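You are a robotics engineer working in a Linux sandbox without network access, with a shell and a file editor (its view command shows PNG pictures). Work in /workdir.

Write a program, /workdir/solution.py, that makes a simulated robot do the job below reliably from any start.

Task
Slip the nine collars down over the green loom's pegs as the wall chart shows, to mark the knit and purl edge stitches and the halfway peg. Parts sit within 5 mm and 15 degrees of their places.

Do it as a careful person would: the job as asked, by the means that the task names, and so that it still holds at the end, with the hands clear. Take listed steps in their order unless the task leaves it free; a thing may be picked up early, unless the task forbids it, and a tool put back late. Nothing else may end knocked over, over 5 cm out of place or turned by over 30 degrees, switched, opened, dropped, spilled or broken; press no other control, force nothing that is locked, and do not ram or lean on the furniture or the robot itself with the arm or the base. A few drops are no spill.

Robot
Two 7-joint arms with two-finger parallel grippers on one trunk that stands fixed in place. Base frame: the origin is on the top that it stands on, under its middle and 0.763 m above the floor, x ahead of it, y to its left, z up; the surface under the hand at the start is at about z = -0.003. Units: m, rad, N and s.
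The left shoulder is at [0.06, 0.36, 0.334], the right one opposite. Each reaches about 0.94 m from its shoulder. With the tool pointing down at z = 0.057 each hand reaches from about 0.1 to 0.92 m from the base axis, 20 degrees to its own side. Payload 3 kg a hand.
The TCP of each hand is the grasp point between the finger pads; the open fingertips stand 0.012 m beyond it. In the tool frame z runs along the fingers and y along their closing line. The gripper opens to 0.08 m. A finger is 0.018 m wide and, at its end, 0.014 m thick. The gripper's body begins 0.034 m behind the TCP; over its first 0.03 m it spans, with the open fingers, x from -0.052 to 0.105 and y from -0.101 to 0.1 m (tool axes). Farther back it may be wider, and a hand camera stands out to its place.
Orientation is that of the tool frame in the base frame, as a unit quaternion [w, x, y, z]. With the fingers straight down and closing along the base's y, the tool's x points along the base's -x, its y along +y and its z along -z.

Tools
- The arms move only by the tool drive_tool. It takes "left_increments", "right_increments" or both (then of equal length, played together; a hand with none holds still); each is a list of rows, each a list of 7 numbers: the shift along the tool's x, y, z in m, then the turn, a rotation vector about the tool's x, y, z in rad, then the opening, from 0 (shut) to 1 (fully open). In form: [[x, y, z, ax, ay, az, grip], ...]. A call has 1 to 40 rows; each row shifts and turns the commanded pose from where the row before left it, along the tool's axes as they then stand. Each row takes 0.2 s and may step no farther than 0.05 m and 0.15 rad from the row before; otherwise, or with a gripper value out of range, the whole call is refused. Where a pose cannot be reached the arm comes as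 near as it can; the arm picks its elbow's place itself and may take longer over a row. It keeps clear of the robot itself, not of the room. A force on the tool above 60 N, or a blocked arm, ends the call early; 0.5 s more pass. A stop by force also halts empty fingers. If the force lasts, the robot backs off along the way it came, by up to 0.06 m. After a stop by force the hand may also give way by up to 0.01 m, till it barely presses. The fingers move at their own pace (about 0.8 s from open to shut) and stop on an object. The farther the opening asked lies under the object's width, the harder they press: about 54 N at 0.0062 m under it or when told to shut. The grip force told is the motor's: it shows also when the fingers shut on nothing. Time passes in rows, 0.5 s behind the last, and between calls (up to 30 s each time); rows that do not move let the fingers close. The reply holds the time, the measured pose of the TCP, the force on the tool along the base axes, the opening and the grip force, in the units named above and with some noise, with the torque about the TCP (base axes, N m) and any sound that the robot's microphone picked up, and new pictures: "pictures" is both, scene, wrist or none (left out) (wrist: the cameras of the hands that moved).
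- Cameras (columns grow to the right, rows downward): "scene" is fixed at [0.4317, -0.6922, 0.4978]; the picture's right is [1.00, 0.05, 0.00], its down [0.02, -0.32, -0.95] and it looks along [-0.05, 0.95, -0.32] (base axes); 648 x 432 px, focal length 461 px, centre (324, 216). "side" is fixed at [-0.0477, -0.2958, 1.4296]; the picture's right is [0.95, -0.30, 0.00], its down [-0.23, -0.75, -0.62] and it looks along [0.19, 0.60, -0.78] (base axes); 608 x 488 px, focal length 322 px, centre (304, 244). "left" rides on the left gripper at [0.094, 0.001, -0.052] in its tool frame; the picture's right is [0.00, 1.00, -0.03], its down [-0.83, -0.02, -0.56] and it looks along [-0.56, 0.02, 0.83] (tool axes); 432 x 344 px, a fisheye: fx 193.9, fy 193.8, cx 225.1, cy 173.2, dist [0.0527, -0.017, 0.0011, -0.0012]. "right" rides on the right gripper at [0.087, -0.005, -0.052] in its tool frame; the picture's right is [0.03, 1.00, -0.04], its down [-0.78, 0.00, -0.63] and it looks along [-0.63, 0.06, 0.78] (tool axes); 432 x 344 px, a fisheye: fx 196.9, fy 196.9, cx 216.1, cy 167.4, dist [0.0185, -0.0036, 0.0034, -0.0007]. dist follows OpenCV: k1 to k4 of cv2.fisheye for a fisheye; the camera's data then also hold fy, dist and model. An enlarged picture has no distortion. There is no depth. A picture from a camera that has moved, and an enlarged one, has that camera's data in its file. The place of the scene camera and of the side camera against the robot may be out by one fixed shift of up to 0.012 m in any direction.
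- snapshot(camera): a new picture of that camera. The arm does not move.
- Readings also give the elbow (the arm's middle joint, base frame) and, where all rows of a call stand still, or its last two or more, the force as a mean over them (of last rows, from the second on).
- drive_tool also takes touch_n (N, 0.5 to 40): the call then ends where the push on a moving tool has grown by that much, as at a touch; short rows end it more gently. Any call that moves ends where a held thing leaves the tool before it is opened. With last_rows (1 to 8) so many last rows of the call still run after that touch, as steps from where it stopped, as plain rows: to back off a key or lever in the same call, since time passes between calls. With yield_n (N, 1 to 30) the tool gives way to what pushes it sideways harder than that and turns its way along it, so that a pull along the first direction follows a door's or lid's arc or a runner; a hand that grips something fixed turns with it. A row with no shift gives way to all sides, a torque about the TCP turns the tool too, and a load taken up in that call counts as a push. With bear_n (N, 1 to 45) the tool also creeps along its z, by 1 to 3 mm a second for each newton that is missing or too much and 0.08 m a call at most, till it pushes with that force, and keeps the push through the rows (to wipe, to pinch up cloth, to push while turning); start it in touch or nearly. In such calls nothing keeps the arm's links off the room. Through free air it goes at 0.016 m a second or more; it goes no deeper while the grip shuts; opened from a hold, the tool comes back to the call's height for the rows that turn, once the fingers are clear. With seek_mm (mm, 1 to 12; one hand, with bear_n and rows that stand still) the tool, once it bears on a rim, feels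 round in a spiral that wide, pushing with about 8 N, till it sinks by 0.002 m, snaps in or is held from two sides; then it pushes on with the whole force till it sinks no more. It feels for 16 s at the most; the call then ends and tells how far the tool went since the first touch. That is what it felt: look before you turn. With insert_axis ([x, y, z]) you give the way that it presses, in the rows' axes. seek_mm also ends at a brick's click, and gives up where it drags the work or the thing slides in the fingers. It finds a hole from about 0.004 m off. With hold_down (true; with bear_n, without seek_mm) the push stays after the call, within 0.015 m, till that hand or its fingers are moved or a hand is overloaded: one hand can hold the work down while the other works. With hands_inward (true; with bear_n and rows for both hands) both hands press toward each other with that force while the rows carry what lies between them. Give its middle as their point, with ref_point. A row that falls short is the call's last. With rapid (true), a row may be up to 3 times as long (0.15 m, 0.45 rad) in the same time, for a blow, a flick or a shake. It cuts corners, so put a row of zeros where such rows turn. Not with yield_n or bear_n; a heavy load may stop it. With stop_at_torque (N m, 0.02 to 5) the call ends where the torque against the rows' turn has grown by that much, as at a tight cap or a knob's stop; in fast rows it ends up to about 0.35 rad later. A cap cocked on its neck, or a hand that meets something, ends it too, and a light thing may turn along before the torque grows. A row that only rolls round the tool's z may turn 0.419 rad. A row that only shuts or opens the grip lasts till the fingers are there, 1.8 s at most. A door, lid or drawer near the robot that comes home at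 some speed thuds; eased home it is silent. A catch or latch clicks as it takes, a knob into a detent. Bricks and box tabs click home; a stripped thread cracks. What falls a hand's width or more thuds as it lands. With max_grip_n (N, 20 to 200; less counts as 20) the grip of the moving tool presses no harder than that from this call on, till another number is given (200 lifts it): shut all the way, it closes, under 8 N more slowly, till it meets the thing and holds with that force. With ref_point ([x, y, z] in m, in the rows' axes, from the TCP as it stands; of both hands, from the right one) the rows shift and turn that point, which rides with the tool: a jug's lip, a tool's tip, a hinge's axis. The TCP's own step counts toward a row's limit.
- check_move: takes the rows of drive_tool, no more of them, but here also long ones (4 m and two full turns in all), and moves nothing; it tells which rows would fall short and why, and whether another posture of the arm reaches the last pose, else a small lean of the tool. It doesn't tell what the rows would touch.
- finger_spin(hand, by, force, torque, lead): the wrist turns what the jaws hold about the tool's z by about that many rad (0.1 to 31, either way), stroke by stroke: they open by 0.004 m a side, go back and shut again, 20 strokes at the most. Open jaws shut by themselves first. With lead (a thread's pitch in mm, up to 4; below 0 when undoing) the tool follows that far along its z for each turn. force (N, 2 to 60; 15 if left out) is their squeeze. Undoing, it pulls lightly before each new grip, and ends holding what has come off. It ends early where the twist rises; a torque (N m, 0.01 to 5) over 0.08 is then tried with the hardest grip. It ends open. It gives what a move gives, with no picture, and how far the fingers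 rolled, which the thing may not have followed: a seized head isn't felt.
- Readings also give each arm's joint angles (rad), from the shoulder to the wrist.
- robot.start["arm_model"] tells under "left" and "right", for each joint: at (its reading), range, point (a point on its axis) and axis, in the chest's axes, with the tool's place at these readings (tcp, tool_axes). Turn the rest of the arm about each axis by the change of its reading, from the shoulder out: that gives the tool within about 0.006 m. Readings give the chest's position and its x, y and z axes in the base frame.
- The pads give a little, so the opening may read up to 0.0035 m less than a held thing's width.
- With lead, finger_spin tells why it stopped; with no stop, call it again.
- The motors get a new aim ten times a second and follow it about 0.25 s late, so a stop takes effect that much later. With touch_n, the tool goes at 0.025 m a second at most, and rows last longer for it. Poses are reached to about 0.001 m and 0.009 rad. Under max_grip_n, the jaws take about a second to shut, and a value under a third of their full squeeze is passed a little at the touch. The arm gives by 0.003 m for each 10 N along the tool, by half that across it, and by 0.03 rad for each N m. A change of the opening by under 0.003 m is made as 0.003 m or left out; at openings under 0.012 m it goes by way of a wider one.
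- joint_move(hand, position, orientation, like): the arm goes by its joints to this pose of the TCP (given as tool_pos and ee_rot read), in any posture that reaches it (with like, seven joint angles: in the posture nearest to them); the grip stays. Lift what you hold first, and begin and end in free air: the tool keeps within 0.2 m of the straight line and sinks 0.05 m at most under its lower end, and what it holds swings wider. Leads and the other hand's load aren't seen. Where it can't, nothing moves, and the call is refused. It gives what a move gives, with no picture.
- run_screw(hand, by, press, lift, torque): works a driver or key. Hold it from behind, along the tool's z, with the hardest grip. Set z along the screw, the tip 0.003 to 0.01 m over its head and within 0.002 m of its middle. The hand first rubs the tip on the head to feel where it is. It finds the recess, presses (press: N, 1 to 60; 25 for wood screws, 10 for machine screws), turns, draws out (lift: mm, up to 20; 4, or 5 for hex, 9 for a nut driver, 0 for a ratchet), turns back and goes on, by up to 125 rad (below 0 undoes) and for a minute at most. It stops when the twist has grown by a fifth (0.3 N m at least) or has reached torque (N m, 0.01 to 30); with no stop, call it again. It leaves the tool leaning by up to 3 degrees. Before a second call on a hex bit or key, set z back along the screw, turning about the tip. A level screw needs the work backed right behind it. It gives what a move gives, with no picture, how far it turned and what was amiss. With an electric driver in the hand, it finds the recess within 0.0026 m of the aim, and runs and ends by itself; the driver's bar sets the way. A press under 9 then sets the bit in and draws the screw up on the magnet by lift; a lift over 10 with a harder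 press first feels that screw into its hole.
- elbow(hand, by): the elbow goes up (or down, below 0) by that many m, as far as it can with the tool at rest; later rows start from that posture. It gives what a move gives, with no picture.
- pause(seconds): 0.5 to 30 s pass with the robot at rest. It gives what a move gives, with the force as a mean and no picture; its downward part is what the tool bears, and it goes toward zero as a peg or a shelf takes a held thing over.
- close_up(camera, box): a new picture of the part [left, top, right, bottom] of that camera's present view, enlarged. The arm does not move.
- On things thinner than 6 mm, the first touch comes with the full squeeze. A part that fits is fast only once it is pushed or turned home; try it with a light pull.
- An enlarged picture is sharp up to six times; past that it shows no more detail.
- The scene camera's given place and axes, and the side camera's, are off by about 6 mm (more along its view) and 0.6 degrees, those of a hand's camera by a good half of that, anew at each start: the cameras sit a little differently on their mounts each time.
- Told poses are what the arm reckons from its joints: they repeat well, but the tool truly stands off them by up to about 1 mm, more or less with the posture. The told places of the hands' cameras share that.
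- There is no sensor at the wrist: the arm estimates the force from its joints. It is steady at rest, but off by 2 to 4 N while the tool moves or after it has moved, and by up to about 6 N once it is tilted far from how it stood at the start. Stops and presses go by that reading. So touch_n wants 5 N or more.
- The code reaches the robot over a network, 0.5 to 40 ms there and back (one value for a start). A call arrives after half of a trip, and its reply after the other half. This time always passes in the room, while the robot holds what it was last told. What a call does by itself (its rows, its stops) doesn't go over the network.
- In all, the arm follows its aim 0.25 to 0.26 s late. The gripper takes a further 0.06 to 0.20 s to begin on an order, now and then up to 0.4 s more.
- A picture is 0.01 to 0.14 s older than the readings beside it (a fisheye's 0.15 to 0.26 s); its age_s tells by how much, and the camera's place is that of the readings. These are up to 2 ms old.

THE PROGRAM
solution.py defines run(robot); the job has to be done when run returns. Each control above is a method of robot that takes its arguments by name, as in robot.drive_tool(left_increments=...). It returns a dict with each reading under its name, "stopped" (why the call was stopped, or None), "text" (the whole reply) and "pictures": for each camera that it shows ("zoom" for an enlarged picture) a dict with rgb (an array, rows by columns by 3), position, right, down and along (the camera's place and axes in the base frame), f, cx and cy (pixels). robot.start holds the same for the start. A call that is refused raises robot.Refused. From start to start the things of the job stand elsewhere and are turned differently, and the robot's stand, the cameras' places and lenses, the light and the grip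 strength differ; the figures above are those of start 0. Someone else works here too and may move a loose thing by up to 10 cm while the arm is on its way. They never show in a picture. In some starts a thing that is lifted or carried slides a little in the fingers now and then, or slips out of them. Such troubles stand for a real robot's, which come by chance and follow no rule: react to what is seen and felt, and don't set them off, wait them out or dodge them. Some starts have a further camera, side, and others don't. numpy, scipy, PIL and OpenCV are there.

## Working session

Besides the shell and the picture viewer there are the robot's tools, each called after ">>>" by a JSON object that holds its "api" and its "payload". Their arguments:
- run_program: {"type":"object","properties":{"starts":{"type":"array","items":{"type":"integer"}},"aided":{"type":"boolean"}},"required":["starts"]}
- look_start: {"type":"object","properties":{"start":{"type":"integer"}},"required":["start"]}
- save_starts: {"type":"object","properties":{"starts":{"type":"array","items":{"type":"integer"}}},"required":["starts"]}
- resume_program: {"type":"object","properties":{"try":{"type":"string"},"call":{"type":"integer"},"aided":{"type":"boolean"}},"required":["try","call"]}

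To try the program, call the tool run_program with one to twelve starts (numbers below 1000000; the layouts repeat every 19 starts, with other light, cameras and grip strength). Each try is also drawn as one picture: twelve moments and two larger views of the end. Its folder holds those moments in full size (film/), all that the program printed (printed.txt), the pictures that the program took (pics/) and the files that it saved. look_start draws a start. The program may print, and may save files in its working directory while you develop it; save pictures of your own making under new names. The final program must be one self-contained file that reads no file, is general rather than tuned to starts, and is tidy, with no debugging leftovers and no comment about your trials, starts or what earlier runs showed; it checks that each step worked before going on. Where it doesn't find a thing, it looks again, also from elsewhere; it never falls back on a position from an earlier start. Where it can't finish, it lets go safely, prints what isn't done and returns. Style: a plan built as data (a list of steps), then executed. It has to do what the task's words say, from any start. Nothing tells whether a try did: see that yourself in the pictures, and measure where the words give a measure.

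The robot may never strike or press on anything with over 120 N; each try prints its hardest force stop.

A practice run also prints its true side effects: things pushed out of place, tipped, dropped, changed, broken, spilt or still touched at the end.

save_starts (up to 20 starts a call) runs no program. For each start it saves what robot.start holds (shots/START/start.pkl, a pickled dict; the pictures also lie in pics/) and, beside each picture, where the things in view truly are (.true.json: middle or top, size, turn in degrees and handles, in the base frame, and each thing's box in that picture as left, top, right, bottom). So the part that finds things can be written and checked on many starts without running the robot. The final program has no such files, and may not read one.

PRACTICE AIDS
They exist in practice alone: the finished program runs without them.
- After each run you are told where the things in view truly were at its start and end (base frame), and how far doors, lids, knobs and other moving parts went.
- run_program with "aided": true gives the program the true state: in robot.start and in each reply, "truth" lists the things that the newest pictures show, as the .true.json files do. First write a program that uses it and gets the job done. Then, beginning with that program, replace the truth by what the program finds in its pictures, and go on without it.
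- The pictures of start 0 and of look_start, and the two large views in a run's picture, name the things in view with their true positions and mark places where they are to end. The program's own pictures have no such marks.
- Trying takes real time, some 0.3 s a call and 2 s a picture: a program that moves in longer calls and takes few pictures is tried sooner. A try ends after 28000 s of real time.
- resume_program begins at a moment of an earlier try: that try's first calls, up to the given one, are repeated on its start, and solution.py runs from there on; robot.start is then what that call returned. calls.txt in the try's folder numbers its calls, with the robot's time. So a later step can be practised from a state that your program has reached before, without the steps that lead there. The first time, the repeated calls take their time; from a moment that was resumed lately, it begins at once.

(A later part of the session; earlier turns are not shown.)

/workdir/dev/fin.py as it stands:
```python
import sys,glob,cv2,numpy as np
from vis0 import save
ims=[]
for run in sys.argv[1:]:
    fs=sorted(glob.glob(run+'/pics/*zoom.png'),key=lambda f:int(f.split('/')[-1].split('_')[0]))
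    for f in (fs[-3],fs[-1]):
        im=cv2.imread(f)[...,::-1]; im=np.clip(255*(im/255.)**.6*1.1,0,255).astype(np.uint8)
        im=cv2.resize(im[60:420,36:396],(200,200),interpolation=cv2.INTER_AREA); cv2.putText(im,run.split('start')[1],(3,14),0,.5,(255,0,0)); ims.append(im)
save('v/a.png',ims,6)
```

View /workdir/v/a.png

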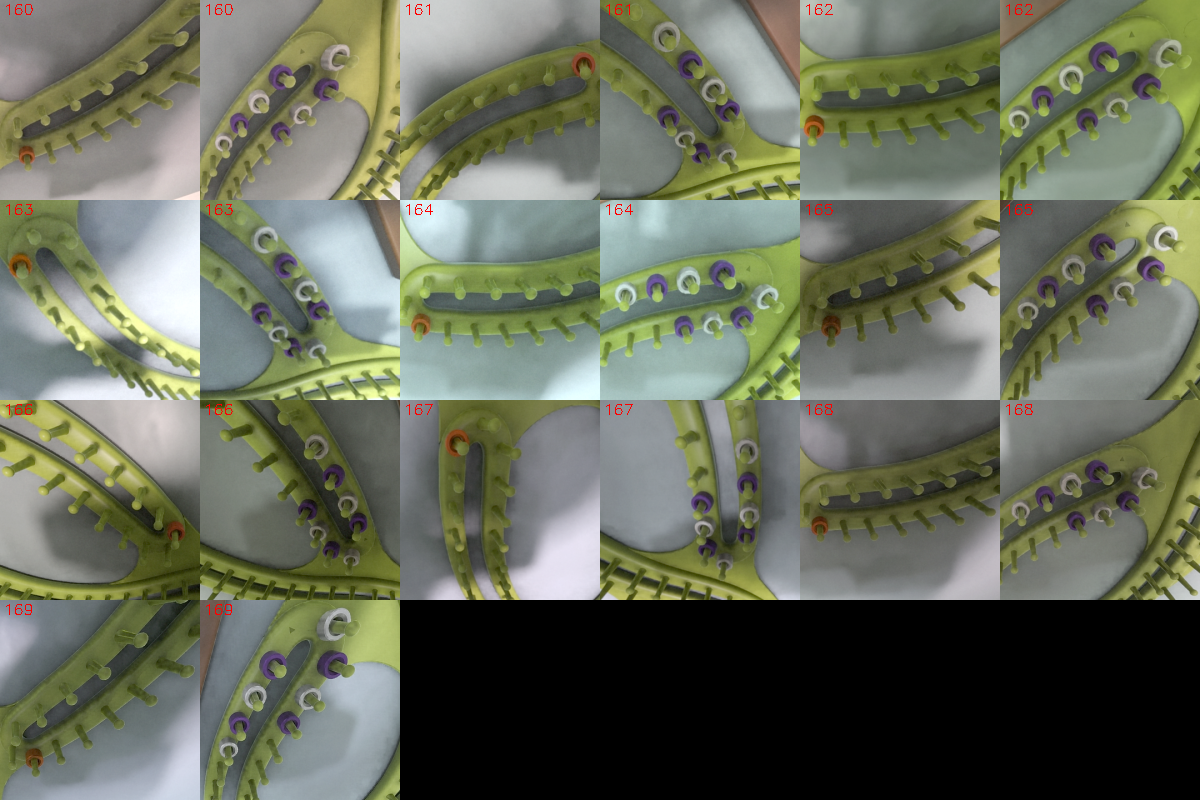

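>>> {"api": "run_program", "payload": {"starts": [155,170,171,172,173,174,175,176,177,178,179]}}

```text
start 155: the program ran to its end; ended at 469 s after 424 calls; force stops 0; side effects: none; picture: runs/075_start155/film.png
truly, at the start (base frame, m): serpentine knitting loom middle [0.376, 0.052, 0.014], turned -87.0 degrees; purl peg collar middle [0.248, -0.06, 0.012], turned -29.0 degrees; knit peg collar middle [0.257, -0.092, 0.012], turned -23.0 degrees; bead jar lid middle [0.716, -0.247, 0.086], turned -111.0 degrees; bead jar middle [0.716, -0.247, 0.044], turned -111.0 degrees; lamp key middle [0.499, -0.239, 0.01], slid to -0.0 (shut 0.0, open 0.001); leftover yarn middle [0.645, -0.415, 0.016]; spot key middle [0.482, -0.253, 0.01], slid to -0.0 (shut 0.0, open 0.001); lamp remote middle [0.502, -0.235, 0.003], turned -141.0 degrees; pencil middle [0.642, 0.059, 0.001], turned -6.0 degrees; pattern sheet middle [0.644, 0.221, -0.003], its own corners [[0.559, 0.317, -0.003], [0.582, 0.108, -0.003], [0.729, 0.124, -0.003], [0.706, 0.333, -0.003]], 100% lying open; crochet hook middle [0.637, -0.116, 0.001], turned -83.0 degrees; hook pot middle [0.697, -0.017, 0.043], turned -90.0 degrees; notions dish middle [0.747, -0.139, 0.013], turned -87.0 degrees; winder spindle middle [0.689, -0.573, 0.077], turned to 0.0 degrees (shut 0.0, open 360.0); crochet hook middle [0.574, -0.049, 0.0], turned -107.0 degrees
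truly, at the end (base frame, m): serpentine knitting loom middle [0.375, 0.052, 0.014], turned -87.0 degrees; knit peg collar middle [0.329, -0.048, 0.012], turned -169.0 degrees; purl peg collar middle [0.328, -0.031, 0.013], turned -38.0 degrees; knit peg collar middle [0.354, -0.034, 0.011], turned -143.0 degrees; purl peg collar middle [0.354, -0.017, 0.011], turned 101.0 degrees; knit peg collar middle [0.353, 0.0, 0.011], turned -130.0 degrees; purl peg collar middle [0.342, 0.011, 0.011], turned -14.0 degrees; knit peg collar middle [0.328, -0.014, 0.011], turned -84.0 degrees; purl peg collar middle [0.332, -0.065, 0.011], turned 55.0 degrees; pencil middle [0.642, 0.059, 0.001], turned -6.0 degrees; crochet hook middle [0.574, -0.049, 0.0], turned -107.0 degrees; pattern sheet middle [0.644, 0.221, -0.003], its own corners [[0.559, 0.317, -0.003], [0.582, 0.108, -0.003], [0.729, 0.124, -0.003], [0.706, 0.333, -0.003]], 100% lying open; hook pot middle [0.697, -0.017, 0.043], turned -90.0 degrees; collar stand middle [0.233, -0.075, 0.008], turned -92.0 degrees; crochet hook middle [0.637, -0.116, 0.001], turned -83.0 degrees; loom hook middle [0.275, 0.395, 0.002], turned 18.0 degrees
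truly, parts that move: lamp key slides from 0 (shut) to 1 (open) mm: -0 at the start, -0 to -0 on the way, -0 at the end; spot key slides from 0 (shut) to 1 (open) mm: -0 at the start, -0 to -0 on the way, -0 at the end; winder spindle turns from 0 (shut) to 360 (open) degrees: 0 at the start, 0 to 0 on the way, 0 at the end
All nine collars are down on their pegs.

start 170: the program ran to its end; ended at 573 s after 489 calls; force stops 0; side effects: none; picture: runs/075_start170/film.png
truly, at the start (base frame, m): serpentine knitting loom middle [0.351, 0.087, 0.015], turned -82.0 degrees; bead jar lid middle [0.733, -0.172, 0.088], turned -112.0 degrees; lamp key middle [0.468, -0.222, 0.012], slid to -0.0 (shut 0.0, open 0.001); lamp remote middle [0.471, -0.218, 0.005], turned -129.0 degrees; spot key middle [0.454, -0.239, 0.012], slid to -0.0 (shut 0.0, open 0.001); hook pot middle [0.688, 0.095, 0.048], turned -55.0 degrees; pencil middle [0.6, 0.148, 0.003], turned 19.0 degrees; bead jar middle [0.733, -0.172, 0.046], turned -112.0 degrees; pattern sheet middle [0.597, 0.294, -0.001], its own corners [[0.502, 0.38, -0.001], [0.548, 0.175, -0.001], [0.693, 0.208, -0.001], [0.647, 0.413, -0.001]], 100% lying open; leftover yarn middle [0.669, -0.349, 0.019]; crochet hook middle [0.635, -0.048, 0.003], turned -72.0 degrees; crochet hook middle [0.579, 0.008, 0.002], turned -85.0 degrees; ring stitch marker middle [0.338, -0.248, 0.0], turned -46.0 degrees; notions dish middle [0.742, -0.065, 0.015], turned -85.0 degrees; knitted swatch middle [0.355, -0.383, 0.004], its own corners [[0.238, -0.305, 0.004], [0.269, -0.489, 0.005], [0.464, -0.457, 0.004], [0.433, -0.273, 0.004]], 100% lying open; winder spindle middle [0.732, -0.49, 0.079],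 turned to 0.0 degrees (shut 0.0, open 360.0)
truly, at the end (base frame, m): serpentine knitting loom middle [0.352, 0.089, 0.015], turned -82.0 degrees; knit peg collar middle [0.316, -0.015, 0.013], turned 15.0 degrees; purl peg collar middle [0.337, 0.018, 0.013], turned -122.0 degrees; knit peg collar middle [0.339, 0.002, 0.013], turned 58.0 degrees; purl peg collar middle [0.313, 0.002, 0.015], turned 96.0 degrees; knit peg collar middle [0.335, 0.034, 0.013], turned -27.0 degrees; purl peg collar middle [0.323, 0.045, 0.013], turned -146.0 degrees; knit peg collar middle [0.311, 0.018, 0.013], turned 146.0 degrees; purl peg collar middle [0.32, -0.03, 0.013], turned -166.0 degrees; pencil middle [0.6, 0.148, 0.003], turned 19.0 degrees; crochet hook middle [0.579, 0.008, 0.002], turned -85.0 degrees; hook pot middle [0.688, 0.095, 0.048], turned -55.0 degrees; pattern sheet middle [0.597, 0.294, -0.001], its own corners [[0.502, 0.38, -0.001], [0.548, 0.175, -0.001], [0.693, 0.208, -0.001], [0.647, 0.413, -0.001]], 100% lying open; crochet hook middle [0.635, -0.048, 0.003], turned -72.0 degrees; collar stand middle [0.223, -0.049, 0.01], turned -85.0 degrees; lamp remote middle [0.471, -0.218, 0.005], turned -129.0 degrees
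truly, parts that move: lamp key slides from 0 (shut) to 1 (open) mm: -0 at the start, -0 to -0 on the way, -0 at the end; spot key slides from 0 (shut) to 1 (open) mm: -0 at the start, -0 to -0 on the way, -0 at the end; winder spindle turns from 0 (shut) to 360 (open) degrees: 0 at the start, 0 to 0 on the way, 0 at the end; yarn scale tare button slides from 0 (shut) to 2 (open) mm: -0 at the start, -0 to -0 on the way, -0 at the end
Setback (purl collar on peg 137): the collar does not show between the fingers
All nine collars are down on their pegs.

start 171: the program ran to its end; ended at 432 s after 375 calls; force stops 0; side effects: none; picture: runs/075_start171/film.png
truly, at the start (base frame, m): serpentine knitting loom middle [0.339, 0.183, 0.013], turned -81.0 degrees; knit peg collar middle [0.226, 0.078, 0.012], turned 89.0 degrees; bead jar lid middle [0.702, -0.048, 0.086], turned -54.0 degrees; bead jar middle [0.702, -0.048, 0.043], turned -54.0 degrees; lamp key middle [0.503, -0.142, 0.009], slid to -0.0 (shut 0.0, open 0.001); crochet hook middle [0.563, 0.048, -0.001], turned -92.0 degrees; lamp remote middle [0.502, -0.137, 0.003], turned -83.0 degrees; spot key middle [0.506, -0.164, 0.009], slid to -0.0 (shut 0.0, open 0.001); notions dish middle [0.706, 0.051, 0.013], turned -81.0 degrees; crochet hook middle [0.617, 0.095, 0.001], turned -86.0 degrees; hook pot middle [0.688, 0.174, 0.041], turned -93.0 degrees; leftover yarn middle [0.674, -0.269, 0.016]; pattern sheet middle [0.583, 0.387, -0.003], its own corners [[0.488, 0.473, -0.003], [0.535, 0.268, -0.003], [0.679, 0.301, -0.003], [0.632, 0.505, -0.003]], 100% lying open; pencil middle [0.636, 0.236, 0.001], turned 12.0 degrees; ring stitch marker middle [0.313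, -0.171, -0.002], turned -19.0 degrees; coil stitch marker middle [0.301, 0.095, 0.008], turned -81.0 degrees
truly, at the end (base frame, m): serpentine knitting loom middle [0.339, 0.184, 0.013], turned -81.0 degrees; knit peg collar middle [0.3, 0.112, 0.011], turned -168.0 degrees; purl peg collar middle [0.309, 0.062, 0.011], turned 43.0 degrees; knit peg collar middle [0.329, 0.096, 0.011], turned -13.0 degrees; purl peg collar middle [0.301, 0.095, 0.013], turned 125.0 degrees; knit peg collar middle [0.306, 0.079, 0.011], turned 94.0 degrees; purl peg collar middle [0.311, 0.139, 0.011], turned 9.0 degrees; knit peg collar middle [0.323, 0.129, 0.011], turned -23.0 degrees; purl peg collar middle [0.326, 0.112, 0.011], turned 99.0 degrees; crochet hook middle [0.563, 0.048, -0.001], turned -92.0 degrees; crochet hook middle [0.617, 0.095, 0.001], turned -86.0 degrees; pencil middle [0.636, 0.236, 0.001], turned 12.0 degrees; hook pot middle [0.688, 0.174, 0.041], turned -93.0 degrees; collar stand middle [0.21, 0.029, 0.007], turned -79.0 degrees; lamp remote middle [0.502, -0.137, 0.003], turned -83.0 degrees; lamp key middle [0.503, -0.142, 0.009], slid to -0.0 (shut 0.0, open 0.001)
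truly, parts that move: lamp key slides from 0 (shut) to 1 (open) mm: -0 at the start, -0 to -0 on the way, -0 at the end; spot key slides from 0 (shut) to 1 (open) mm: -0 at the start, -0 to -0 on the way, -0 at the end; winder spindle turns from 0 (shut) to 360 (open) degrees: 0 at the start, 0 to 0 on the way, 0 at the end; reset key slides from 0 (shut) to 1 (open) mm: -0 at the start, -0 to -0 on the way, -0 at the end; count key slides from 0 (shut) to 1 (open) mm: -0 at the start, -0 to -0 on the way, -0 at the end
All nine collars are down on their pegs.

start 172: the program ran to its end; ended at 394 s after 369 calls; force stops 0; side effects: none; picture: runs/075_start172/film.png
truly, at the start (base frame, m): serpentine knitting loom middle [0.416, 0.113, 0.012], turned -93.0 degrees; knit peg collar middle [0.209, -0.023, -0.001], turned 101.0 degrees; purl peg collar middle [0.247, -0.02, 0.011], turned 148.0 degrees; knit peg collar middle [0.255, 0.007, 0.011], turned 19.0 degrees; purl peg collar middle [0.285, -0.005, 0.011], turned 156.0 degrees; knit peg collar middle [0.225, 0.066, -0.001], turned -135.0 degrees; purl peg collar middle [0.278, -0.04, 0.011], turned -92.0 degrees; knit peg collar middle [0.269, -0.061, 0.011], turned -24.0 degrees; purl peg collar middle [0.216, -0.109, -0.001], turned 148.0 degrees; halfway peg collar middle [0.269, 0.054, 0.011], turned -154.0 degrees; lamp remote middle [0.56, -0.208, 0.001], turned -122.0 degrees; ring stitch marker middle [0.333, -0.246, -0.004], turned -15.0 degrees; bead jar lid middle [0.735, -0.178, 0.084], turned -100.0 degrees; leftover yarn middle [0.63, -0.353, 0.013]; ring stitch marker middle [0.296, -0.232, -0.004], turned -106.0 degrees; knitted swatch middle [0.342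, -0.367, 0.0], its own corners [[0.237, -0.275, 0.0], [0.243, -0.461, 0.001], [0.44, -0.456, 0.0], [0.434, -0.269, 0.0]], 100% lying open
truly, at the end (base frame, m): serpentine knitting loom middle [0.416, 0.112, 0.012], turned -93.0 degrees; knit peg collar middle [0.361, 0.049, 0.01], turned 46.0 degrees; purl peg collar middle [0.359, 0.032, 0.012], turned 140.0 degrees; knit peg collar middle [0.36, 0.014, 0.01], turned -24.0 degrees; purl peg collar middle [0.378, 0.073, 0.01], turned 143.0 degrees; knit peg collar middle [0.386, 0.026, 0.01], turned -147.0 degrees; purl peg collar middle [0.36, -0.004, 0.01], turned -43.0 degrees; knit peg collar middle [0.389, 0.061, 0.01], turned -100.0 degrees; purl peg collar middle [0.387, 0.043, 0.01], turned -178.0 degrees; crochet hook middle [0.584, 0.027, -0.002], turned -88.0 degrees; crochet hook middle [0.638, 0.034, -0.001], turned -71.0 degrees; collar stand middle [0.263, -0.018, 0.006], turned -83.0 degrees; pencil middle [0.703, 0.117, -0.001], turned -17.0 degrees; pattern sheet middle [0.672, 0.271, -0.005], its own corners [[0.589, 0.369, -0.005], [0.608, 0.16, -0.005], [0.755, 0.173, -0.005], [0.737, 0.382, -0.005]], 100% lying open; hook pot middle [0.736, 0.038, 0.04], turned -96.0 degrees; lamp remote middle [0.56, -0.208, 0.001], turned -122.0 degrees
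All nine collars are down on their pegs.

start 173: the program ran to its end; ended at 398 s after 378 calls; force stops 0; side effects: none; picture: runs/075_start173/film.png
truly, at the start (base frame, m): serpentine knitting loom middle [0.354, 0.109, 0.015], turned -84.0 degrees; spot key middle [0.511, -0.204, 0.01], slid to -0.0 (shut 0.0, open 0.001); lamp key middle [0.516, -0.183, 0.01], slid to -0.0 (shut 0.0, open 0.001); lamp remote middle [0.516, -0.178, 0.003], turned -103.0 degrees; leftover yarn middle [0.657, -0.312, 0.016]; pattern sheet middle [0.627, 0.309, -0.003], its own corners [[0.535, 0.4, -0.003], [0.572, 0.193, -0.003], [0.718, 0.219, -0.003], [0.681, 0.426, -0.003]], 100% lying open; pencil middle [0.652, 0.144, 0.001], turned 15.0 degrees; bead jar lid middle [0.77, -0.143, 0.086], turned -54.0 degrees; hook pot middle [0.696, 0.08, 0.041], turned -86.0 degrees; knitted swatch middle [0.355, -0.356, 0.002], its own corners [[0.241, -0.273, 0.002], [0.264, -0.458, 0.003], [0.46, -0.435, 0.002], [0.437, -0.25, 0.002]], 100% lying open; ring stitch marker middle [0.32, -0.226, -0.002], turned -46.0 degrees; bead jar middle [0.77, -0.143, 0.044], turned -54.0 degrees; winder spindle middle [0.726, -0.48, 0.077], turned to 0.0 degrees (shut 0.0, open 360.0); ring stitch marker middle [0.291, -0.224, -0.002], turned -113.0 degrees; crochet hook middle [0.589, 0.018, 0.0], turned -79.0 degrees; yarn cake middle [0.586, -0.53, 0.024], turned 151.0 degrees
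truly, at the end (base frame, m): serpentine knitting loom middle [0.355, 0.108, 0.015], turned -84.0 degrees; knit peg collar middle [0.312, -0.003, 0.013], turned -27.0 degrees; purl peg collar middle [0.315, -0.022, 0.013], turned 51.0 degrees; knit peg collar middle [0.308, 0.033, 0.013], turned 70.0 degrees; purl peg collar middle [0.308, 0.015, 0.015], turned 130.0 degrees; knit peg collar middle [0.338, 0.013, 0.013], turned 14.0 degrees; purl peg collar middle [0.337, 0.031, 0.012], turned 133.0 degrees; knit peg collar middle [0.335, 0.05, 0.012], turned -97.0 degrees; purl peg collar middle [0.321, 0.061, 0.012], turned -131.0 degrees; crochet hook middle [0.589, 0.018, 0.0], turned -79.0 degrees; crochet hook middle [0.625, 0.009, 0.001], turned -88.0 degrees; pencil middle [0.652, 0.144, 0.001], turned 15.0 degrees; hook pot middle [0.696, 0.08, 0.041], turned -86.0 degrees; collar stand middle [0.237, -0.028, 0.009], turned -83.0 degrees; pattern sheet middle [0.627, 0.309, -0.003], its own corners [[0.535, 0.4, -0.003], [0.572, 0.193, -0.003], [0.718, 0.219, -0.003], [0.681, 0.426, -0.003]], 100% lying open; lamp remote middle [0.516, -0.178, 0.003], turned -103.0 degrees
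truly, parts that move: spot key slides from 0 (shut) to 1 (open) mm: -0 at the start, -0 to -0 on the way, -0 at the end; lamp key slides from 0 (shut) to 1 (open) mm: -0 at the start, -0 to -0 on the way, -0 at the end; winder spindle turns from 0 (shut) to 360 (open) degrees: 0 at the start, 0 to 0 on the way, 0 at the end
All nine collars are down on their pegs.

start 174: the program ran to its end; ended at 437 s after 381 calls; force stops 0; side effects: none; picture: runs/075_start174/film.png
truly, at the start (base frame, m): serpentine knitting loom middle [0.376, 0.052, 0.014], turned -87.0 degrees; bead jar lid middle [0.716, -0.247, 0.086], turned -111.0 degrees; bead jar middle [0.716, -0.247, 0.044], turned -111.0 degrees; leftover yarn middle [0.645, -0.415, 0.016]; lamp key middle [0.499, -0.239, 0.01], slid to -0.0 (shut 0.0, open 0.001); spot key middle [0.482, -0.253, 0.01], slid to -0.0 (shut 0.0, open 0.001); lamp remote middle [0.502, -0.235, 0.003], turned -141.0 degrees; hook pot middle [0.697, -0.017, 0.043], turned -90.0 degrees; crochet hook middle [0.637, -0.116, 0.001], turned -83.0 degrees; pencil middle [0.642, 0.059, 0.001], turned -6.0 degrees; notions dish middle [0.747, -0.139, 0.013], turned -87.0 degrees; winder spindle middle [0.689, -0.573, 0.077], turned to 0.0 degrees (shut 0.0, open 360.0); pattern sheet middle [0.644, 0.221, -0.003], its own corners [[0.559, 0.317, -0.003], [0.582, 0.108, -0.003], [0.729, 0.124, -0.003], [0.706, 0.333, -0.003]], 100% lying open; crochet hook middle [0.574, -0.049, 0.0], turned -107.0 degrees; yarn cake middle [0.546, -0.614, 0.024], turned 147.0 degrees; knitted swatch middle [0.327, -0.424, 0.002], its own corners [[0.22, -0.334, 0.002], [0.229, -0.52, 0.003], [0.426, -0.511, 0.002], [0.417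, -0.325, 0.002]], 100% lying open
truly, at the end (base frame, m): serpentine knitting loom middle [0.376, 0.054, 0.014], turned -87.0 degrees; knit peg collar middle [0.355, -0.032, 0.011], turned -178.0 degrees; purl peg collar middle [0.328, -0.029, 0.013], turned -33.0 degrees; knit peg collar middle [0.329, -0.046, 0.011], turned -83.0 degrees; purl peg collar middle [0.342, 0.013, 0.011], turned 179.0 degrees; knit peg collar middle [0.354, 0.002, 0.011], turned 113.0 degrees; purl peg collar middle [0.355, -0.015, 0.011], turned -38.0 degrees; knit peg collar middle [0.328, -0.013, 0.011], turned -83.0 degrees; purl peg collar middle [0.332, -0.063, 0.011], turned 56.0 degrees; pencil middle [0.642, 0.059, 0.001], turned -6.0 degrees; crochet hook middle [0.574, -0.049, 0.0], turned -107.0 degrees; pattern sheet middle [0.644, 0.221, -0.003], its own corners [[0.559, 0.317, -0.003], [0.582, 0.108, -0.003], [0.729, 0.124, -0.003], [0.706, 0.333, -0.003]], 100% lying open; hook pot middle [0.697, -0.017, 0.043], turned -90.0 degrees; collar stand middle [0.232, -0.075, 0.008], turned -91.0 degrees; crochet hook middle [0.637, -0.116, 0.001], turned -83.0 degrees; loom hook middle [0.275, 0.395, 0.002], turned 18.0 degrees
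truly, parts that move: lamp key slides from 0 (shut) to 1 (open) mm: -0 at the start, -0 to -0 on the way, -0 at the end; spot key slides from 0 (shut) to 1 (open) mm: -0 at the start, -0 to -0 on the way, -0 at the end; winder spindle turns from 0 (shut) to 360 (open) degrees: 0 at the start, 0 to 0 on the way, 0 at the end
All nine collars are down on their pegs.

start 175: the program ran to its end; ended at 612 s after 508 calls; force stops 0; side effects: none; picture: runs/075_start175/film.png
truly, at the start (base frame, m): serpentine knitting loom middle [0.313, 0.097, 0.013], turned -88.0 degrees; knit peg collar middle [0.204, -0.01, 0.011], turned 161.0 degrees; purl peg collar middle [0.198, 0.038, 0.011], turned -100.0 degrees; knit peg collar middle [0.22, -0.054, 0.011], turned -34.0 degrees; halfway peg collar middle [0.211, -0.087, 0.011], turned 136.0 degrees; bead jar lid middle [0.673, -0.17, 0.084], turned -92.0 degrees; lamp key middle [0.511, -0.208, 0.007], slid to -0.0 (shut 0.0, open 0.001); bead jar middle [0.673, -0.17, 0.041], turned -92.0 degrees; lamp remote middle [0.514, -0.204, 0.001], turned -137.0 degrees; crochet hook middle [0.596, -0.053, -0.001], turned -78.0 degrees; spot key middle [0.495, -0.223, 0.007], slid to -0.0 (shut 0.0, open 0.001); crochet hook middle [0.541, -0.01, -0.002], turned -83.0 degrees; notions dish middle [0.682, -0.068, 0.011], turned -88.0 degrees; hook pot middle [0.678, 0.042, 0.042], turned -88.0 degrees; leftover yarn middle [0.576, -0.348, 0.013]; pattern sheet middle [0.599, 0.279, -0.005], its own corners [[0.514, 0.375, -0.005], [0.537, 0.166, -0.005], [0.684, 0.182, -0.005], [0.661, 0.391, -0.005]], 100% lying open
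truly, at the end (base frame, m): serpentine knitting loom middle [0.315, 0.101, 0.013], turned -87.0 degrees; knit peg collar middle [0.292, 0.043, 0.01], turned 36.0 degrees; purl peg collar middle [0.269, -0.027, 0.01], turned 6.0 degrees; knit peg collar middle [0.264, 0.028, 0.01], turned 169.0 degrees; purl peg collar middle [0.264, 0.009, 0.012], turned -91.0 degrees; knit peg collar middle [0.293, 0.007, 0.01], turned -58.0 degrees; purl peg collar middle [0.292, 0.025, 0.01], turned -173.0 degrees; knit peg collar middle [0.266, -0.009, 0.01], turned -35.0 degrees; purl peg collar middle [0.279, 0.056, 0.01], turned 0.0 degrees; crochet hook middle [0.541, -0.01, -0.002], turned -83.0 degrees; pencil middle [0.622, 0.132, -0.001], turned -1.0 degrees; hook pot middle [0.678, 0.042, 0.042], turned -88.0 degrees; crochet hook middle [0.596, -0.053, -0.001], turned -78.0 degrees; pattern sheet middle [0.599, 0.279, -0.005], its own corners [[0.514, 0.375, -0.005], [0.537, 0.166, -0.005], [0.684, 0.182, -0.005], [0.661, 0.391, -0.005]], 100% lying open; collar stand middle [0.189, -0.028, 0.006], turned -84.0 degrees; notions dish middle [0.682, -0.068, 0.011], turned -88.0 degrees
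truly, parts that move: lamp key slides from 0 (shut) to 1 (open) mm: -0 at the start, -0 to -0 on the way, -0 at the end; spot key slides from 0 (shut) to 1 (open) mm: -0 at the start, -0 to -0 on the way, -0 at the end; count key slides from 0 (shut) to 1 (open) mm: -0 at the start, -0 to -0 on the way, -0 at the end; yarn scale tare button slides from 0 (shut) to 2 (open) mm: -0 at the start, -0 to -0 on the way, -0 at the end
Setback (purl collar on peg 2): the collar has moved between the fingers
All nine collars are down on their pegs.

start 176: the program ran to its end; ended at 421 s after 375 calls; force stops 0; side effects: none; picture: runs/075_start176/film.png
truly, at the start (base frame, m): serpentine knitting loom middle [0.35, 0.056, 0.016], turned -89.0 degrees; knit peg collar middle [0.228, -0.074, 0.015], turned 58.0 degrees; purl peg collar middle [0.211, -0.049, 0.015], turned -34.0 degrees; knit peg collar middle [0.245, -0.057, 0.015], turned -64.0 degrees; purl peg collar middle [0.269, -0.109, 0.015], turned 21.0 degrees; knit peg collar middle [0.186, 0.022, 0.003], turned -50.0 degrees; purl peg collar middle [0.211, -0.016, 0.015], turned -32.0 degrees; knit peg collar middle [0.242, -0.014, 0.015], turned -34.0 degrees; purl peg collar middle [0.226, -0.142, 0.015], turned 115.0 degrees; halfway peg collar middle [0.26, -0.086, 0.015], turned 73.0 degrees; bead jar lid middle [0.673, -0.23, 0.089], turned -133.0 degrees; pencil middle [0.633, 0.071, 0.004], turned -2.0 degrees; leftover yarn middle [0.626, -0.4, 0.018]; pattern sheet middle [0.63, 0.23, 0.0], its own corners [[0.547, 0.328, 0.0], [0.566, 0.119, 0.0], [0.714, 0.133, 0.0], [0.694, 0.342, 0.0]], 100% lying open; lamp remote middle [0.522, -0.216, 0.006], turned -148.0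 degrees; bead jar middle [0.673, -0.23, 0.046], turned -133.0 degrees
truly, at the end (base frame, m): serpentine knitting loom middle [0.352, 0.054, 0.016], turned -88.0 degrees; knit peg collar middle [0.329, 0.002, 0.014], turned 147.0 degrees; purl peg collar middle [0.303, -0.029, 0.016], turned -37.0 degrees; knit peg collar middle [0.305, -0.046, 0.014], turned -37.0 degrees; purl peg collar middle [0.318, 0.013, 0.014], turned 179.0 degrees; knit peg collar middle [0.302, -0.012, 0.014], turned -25.0 degrees; purl peg collar middle [0.306, -0.063, 0.014], turned 53.0 degrees; knit peg collar middle [0.329, -0.032, 0.014], turned 6.0 degrees; purl peg collar middle [0.33, -0.015, 0.014], turned -156.0 degrees; pencil middle [0.633, 0.071, 0.004], turned -2.0 degrees; crochet hook middle [0.557, -0.053, 0.003], turned -87.0 degrees; pattern sheet middle [0.63, 0.23, 0.0], its own corners [[0.547, 0.328, 0.0], [0.566, 0.119, 0.0], [0.714, 0.133, 0.0], [0.694, 0.342, 0.0]], 100% lying open; crochet hook middle [0.604, -0.069, 0.004], turned -93.0 degrees; hook pot middle [0.715, -0.009, 0.046], turned -90.0 degrees; collar stand middle [0.234, -0.075, 0.01], turned -76.0 degrees; notions dish middle [0.682, -0.126, 0.015], turned -82.0 degrees
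All nine collars are down on their pegs.

start 177: the program ran to its end; ended at 421 s after 370 calls; force stops 0; side effects: none; picture: runs/075_start177/film.png
truly, at the start (base frame, m): serpentine knitting loom middle [0.328, 0.224, 0.013], turned -86.0 degrees; knit peg collar middle [0.158, 0.095, 0.012], turned -155.0 degrees; purl peg collar middle [0.122, 0.122, 0.001], turned -5.0 degrees; purl peg collar middle [0.191, 0.143, 0.012], turned -95.0 degrees; knit peg collar middle [0.163, 0.066, 0.012], turned 40.0 degrees; purl peg collar middle [0.168, 0.037, 0.012], turned 136.0 degrees; knit peg collar middle [0.199, 0.045, 0.012], turned -75.0 degrees; purl peg collar middle [0.144, 0.164, 0.012], turned 84.0 degrees; halfway peg collar middle [0.19, 0.085, 0.012], turned -129.0 degrees; bead jar lid middle [0.655, -0.05, 0.086], turned -53.0 degrees; hook pot middle [0.66, 0.195, 0.046], turned -87.0 degrees; crochet hook middle [0.571, 0.092, 0.001], turned -90.0 degrees; crochet hook middle [0.5, 0.109, 0.0], turned -88.0 degrees; notions dish middle [0.665, 0.07, 0.014], turned -85.0 degrees; bead jar middle [0.655, -0.05, 0.044], turned -53.0 degrees; loom hook middle [0.188, 0.56, 0.003], turned 27.0 degrees
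truly, at the end (base frame, m): serpentine knitting loom middle [0.328, 0.222, 0.013], turned -86.0 degrees; knit peg collar middle [0.287, 0.122, 0.011], turned -108.0 degrees; purl peg collar middle [0.29, 0.106, 0.011], turned 101.0 degrees; knit peg collar middle [0.31, 0.137, 0.011], turned -106.0 degrees; purl peg collar middle [0.297, 0.18, 0.011], turned 52.0 degrees; knit peg collar middle [0.284, 0.155, 0.011], turned 87.0 degrees; purl peg collar middle [0.284, 0.138, 0.013], turned -169.0 degrees; knit peg collar middle [0.309, 0.17, 0.011], turned -70.0 degrees; purl peg collar middle [0.31, 0.153, 0.011], turned 58.0 degrees; halfway peg collar middle [0.374, 0.271, 0.011], turned -151.0 degrees; crochet hook middle [0.5, 0.109, 0.0], turned -88.0 degrees; crochet hook middle [0.571, 0.092, 0.001], turned -90.0 degrees; lamp remote middle [0.501, -0.05, 0.003], turned -149.0 degrees; spot key middle [0.478, -0.065, 0.01], slid to -0.0 (shut 0.0, open 0.001); pencil middle [0.561, 0.27, 0.001], turned -9.0 degrees; hook pot middle [0.66, 0.195, 0.046], turned -87.0 degrees
truly, parts that move: spot key slides from 0 (shut) to 1 (open) mm: -0 at the start, -0 to -0 on the way, -0 at the end
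All nine collars are down on their pegs.

start 178: the program ran to its end; ended at 417 s after 376 calls; force stops 0; side effects: none; picture: runs/075_start178/film.png
truly, at the start (base frame, m): serpentine knitting loom middle [0.352, 0.186, 0.013], turned -87.0 degrees; knit peg collar middle [0.227, 0.13, 0.012], turned -97.0 degrees; purl peg collar middle [0.26, 0.031, 0.012], turned 153.0 degrees; knit peg collar middle [0.242, 0.016, 0.012], turned -95.0 degrees; purl peg collar middle [0.181, 0.125, 0.001], turned 98.0 degrees; knit peg collar middle [0.228, 0.043, 0.012], turned -179.0 degrees; purl peg collar middle [0.182, 0.151, 0.001], turned 32.0 degrees; knit peg collar middle [0.265, 0.091, 0.012], turned 155.0 degrees; purl peg collar middle [0.227, 0.097, 0.012], turned -146.0 degrees; halfway peg collar middle [0.236, 0.071, 0.012], turned -100.0 degrees; bead jar lid middle [0.7, -0.075, 0.086], turned -95.0 degrees; bead jar middle [0.7, -0.075, 0.043], turned -95.0 degrees; crochet hook middle [0.583, 0.057, 0.0], turned -86.0 degrees; crochet hook middle [0.617, 0.074, 0.001], turned -91.0 degrees; notions dish middle [0.704, 0.028, 0.013], turned -118.0 degrees; lamp key middle [0.489, -0.132, 0.01], slid to -0.0 (shut 0.0, open 0.001)
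truly, at the end (base frame, m): serpentine knitting loom middle [0.351, 0.184, 0.013], turned -87.0 degrees; knit peg collar middle [0.33, 0.131, 0.011], turned -134.0 degrees; purl peg collar middle [0.304, 0.1, 0.013], turned -150.0 degrees; knit peg collar middle [0.306, 0.082, 0.011], turned 11.0 degrees; purl peg collar middle [0.331, 0.114, 0.011], turned -172.0 degrees; knit peg collar middle [0.304, 0.117, 0.011], turned -127.0 degrees; purl peg collar middle [0.309, 0.066, 0.011], turned 24.0 degrees; knit peg collar middle [0.331, 0.097, 0.011], turned -77.0 degrees; purl peg collar middle [0.319, 0.142, 0.011], turned -134.0 degrees; halfway peg collar middle [0.398, 0.234, 0.011], turned -36.0 degrees; coil stitch marker middle [0.305, 0.1, 0.008], turned -86.0 degrees; crochet hook middle [0.583, 0.057, 0.0], turned -86.0 degrees; crochet hook middle [0.617, 0.074, 0.001], turned -91.0 degrees; collar stand middle [0.24, 0.075, 0.008], turned -84.0 degrees; pencil middle [0.65, 0.247, 0.001], turned 0.0 degrees; hook pot middle [0.712, 0.159, 0.046], turned -78.0 degrees
truly, parts that move: lamp key slides from 0 (shut) to 1 (open) mm: -0 at the start, -0 to -0 on the way, -0 at the end; spot key slides from 0 (shut) to 1 (open) mm: -0 at the start, -0 to -0 on the way, -0 at the end; reset key slides from 0 (shut) to 1 (open) mm: -0 at the start, -0 to -0 on the way, -0 at the end; count key slides from 0 (shut) to 1 (open) mm: -0 at the start, -0 to -0 on the way, -0 at the end
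All nine collars are down on their pegs.

start 179: the program ran to its end; ended at 457 s after 402 calls; force stops 0; side effects: none; picture: runs/075_start179/film.png
truly, at the start (base frame, m): serpentine knitting loom middle [0.38, 0.098, 0.007], turned -91.0 degrees; knit peg collar middle [0.206, -0.039, 0.006], turned 169.0 degrees; purl peg collar middle [0.203, -0.004, 0.006], turned 9.0 degrees; knit peg collar middle [0.162, -0.11, -0.006], turned -164.0 degrees; purl peg collar middle [0.222, 0.011, 0.006], turned 106.0 degrees; knit peg collar middle [0.164, 0.019, -0.006], turned -83.0 degrees; purl peg collar middle [0.165, -0.073, -0.006], turned 84.0 degrees; knit peg collar middle [0.213, -0.082, 0.006], turned 40.0 degrees; purl peg collar middle [0.23, -0.107, 0.006], turned -89.0 degrees; halfway peg collar middle [0.186, 0.038, 0.006], turned -66.0 degrees; bead jar lid middle [0.653, -0.223, 0.079], turned -95.0 degrees; lamp remote middle [0.483, -0.227, -0.004], turned -142.0 degrees; bead jar middle [0.653, -0.223, 0.037], turned -95.0 degrees; pattern sheet middle [0.637, 0.236, -0.01], its own corners [[0.558, 0.337, -0.01], [0.569, 0.128, -0.009], [0.717, 0.135, -0.01], [0.705, 0.345, -0.01]], 100% lying open; leftover yarn middle [0.603, -0.368, 0.009]; crochet hook middle [0.545, -0.05, -0.007], turned -86.0 degrees
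truly, at the end (base frame, m): serpentine knitting loom middle [0.381, 0.097, 0.007], turned -91.0 degrees; knit peg collar middle [0.327, 0.032, 0.005], turned 106.0 degrees; purl peg collar middle [0.354, 0.028, 0.005], turned -67.0 degrees; knit peg collar middle [0.327, -0.002, 0.005], turned 140.0 degrees; purl peg collar middle [0.328, -0.02, 0.005], turned 143.0 degrees; knit peg collar middle [0.355, 0.045, 0.005], turned 35.0 degrees; purl peg collar middle [0.343, 0.057, 0.005], turned 57.0 degrees; knit peg collar middle [0.353, 0.011, 0.005], turned -15.0 degrees; purl peg collar middle [0.326, 0.015, 0.007], turned -87.0 degrees; crochet hook middle [0.545, -0.05, -0.007], turned -86.0 degrees; pencil middle [0.652, 0.071, -0.006], turned 17.0 degrees; pattern sheet middle [0.637, 0.236, -0.01], its own corners [[0.558, 0.337, -0.01], [0.569, 0.128, -0.009], [0.717, 0.135, -0.01], [0.705, 0.345, -0.01]], 100% lying open; crochet hook middle [0.609, -0.054, -0.006], turned -87.0 degrees; hook pot middle [0.674, 0.001, 0.038], turned -77.0 degrees; collar stand middle [0.207, -0.037, 0.001], turned -89.0 degrees; loom hook middle [0.271, 0.421, -0.004], turned 41.0 degrees
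All nine collars are down on their pegs.
```

```bash
cd /workdir && python3 dev/fin.py runs/075_* && cmp solution.py solution_v5.py && cmp solution.py runs/075_start179/solution.py && cmp solution.py runs/074_start160/solution.py && echo "final file = tested file"; grep -n "#" solution.py | grep -viE "^\d*:?# -{10}" | grep -iE "start [0-9]|trial|run [0-9]|earlier|debug|test"; grep -nE "^(import|from) |print\(" solution.py
```

```text
final file = tested file
2:from contextlib import suppress
3:from dataclasses import dataclass, replace
4:from functools import cached_property
5:from itertools import islice, product
7:import cv2
8:import numpy as np
9:from scipy import ndimage, optimize
10:from scipy.spatial import KDTree
11:from scipy.spatial.transform import Rotation
1551:                print(f"Setback ({step.text}): {reason}")
1563:                print(f"Setback (withdrawing): {reason}")
1594:        print("Not done: " + "; ".join(undone))
1596:        print("All nine collars are down on their pegs.")grep: warning: stray \ before d
```

View /workdir/v/a.png

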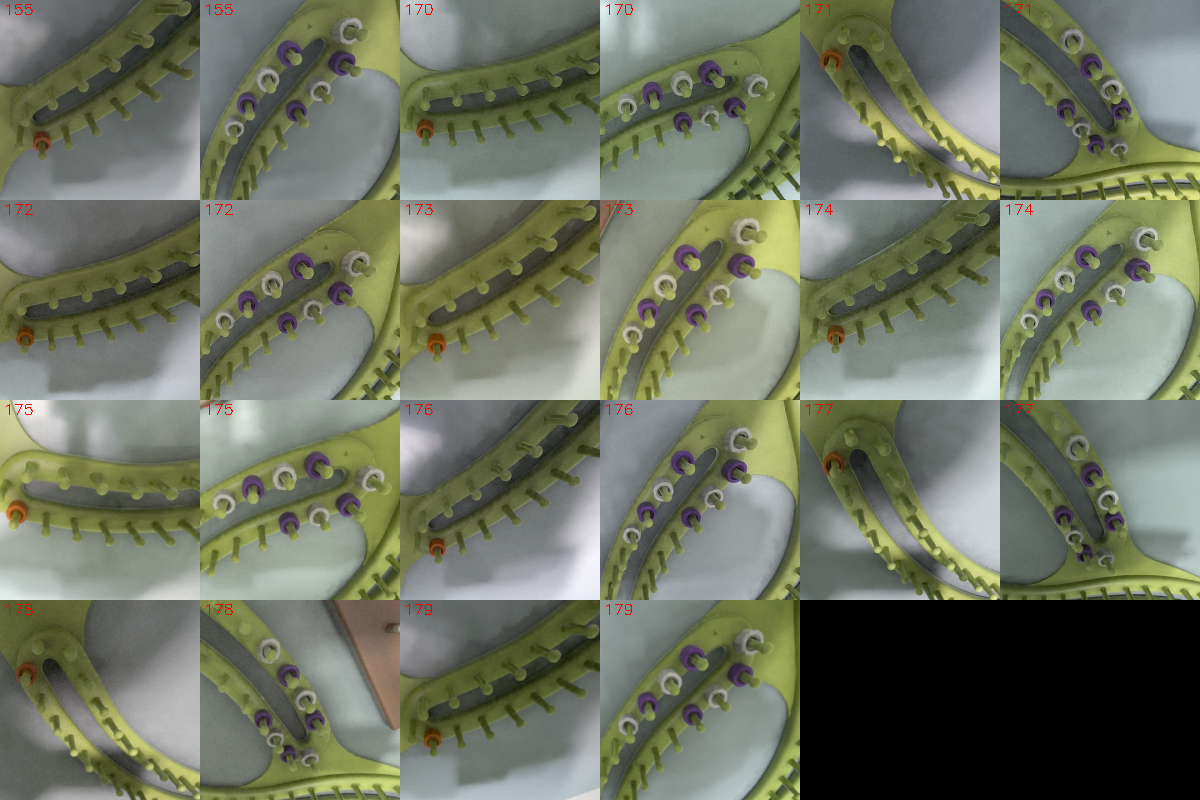

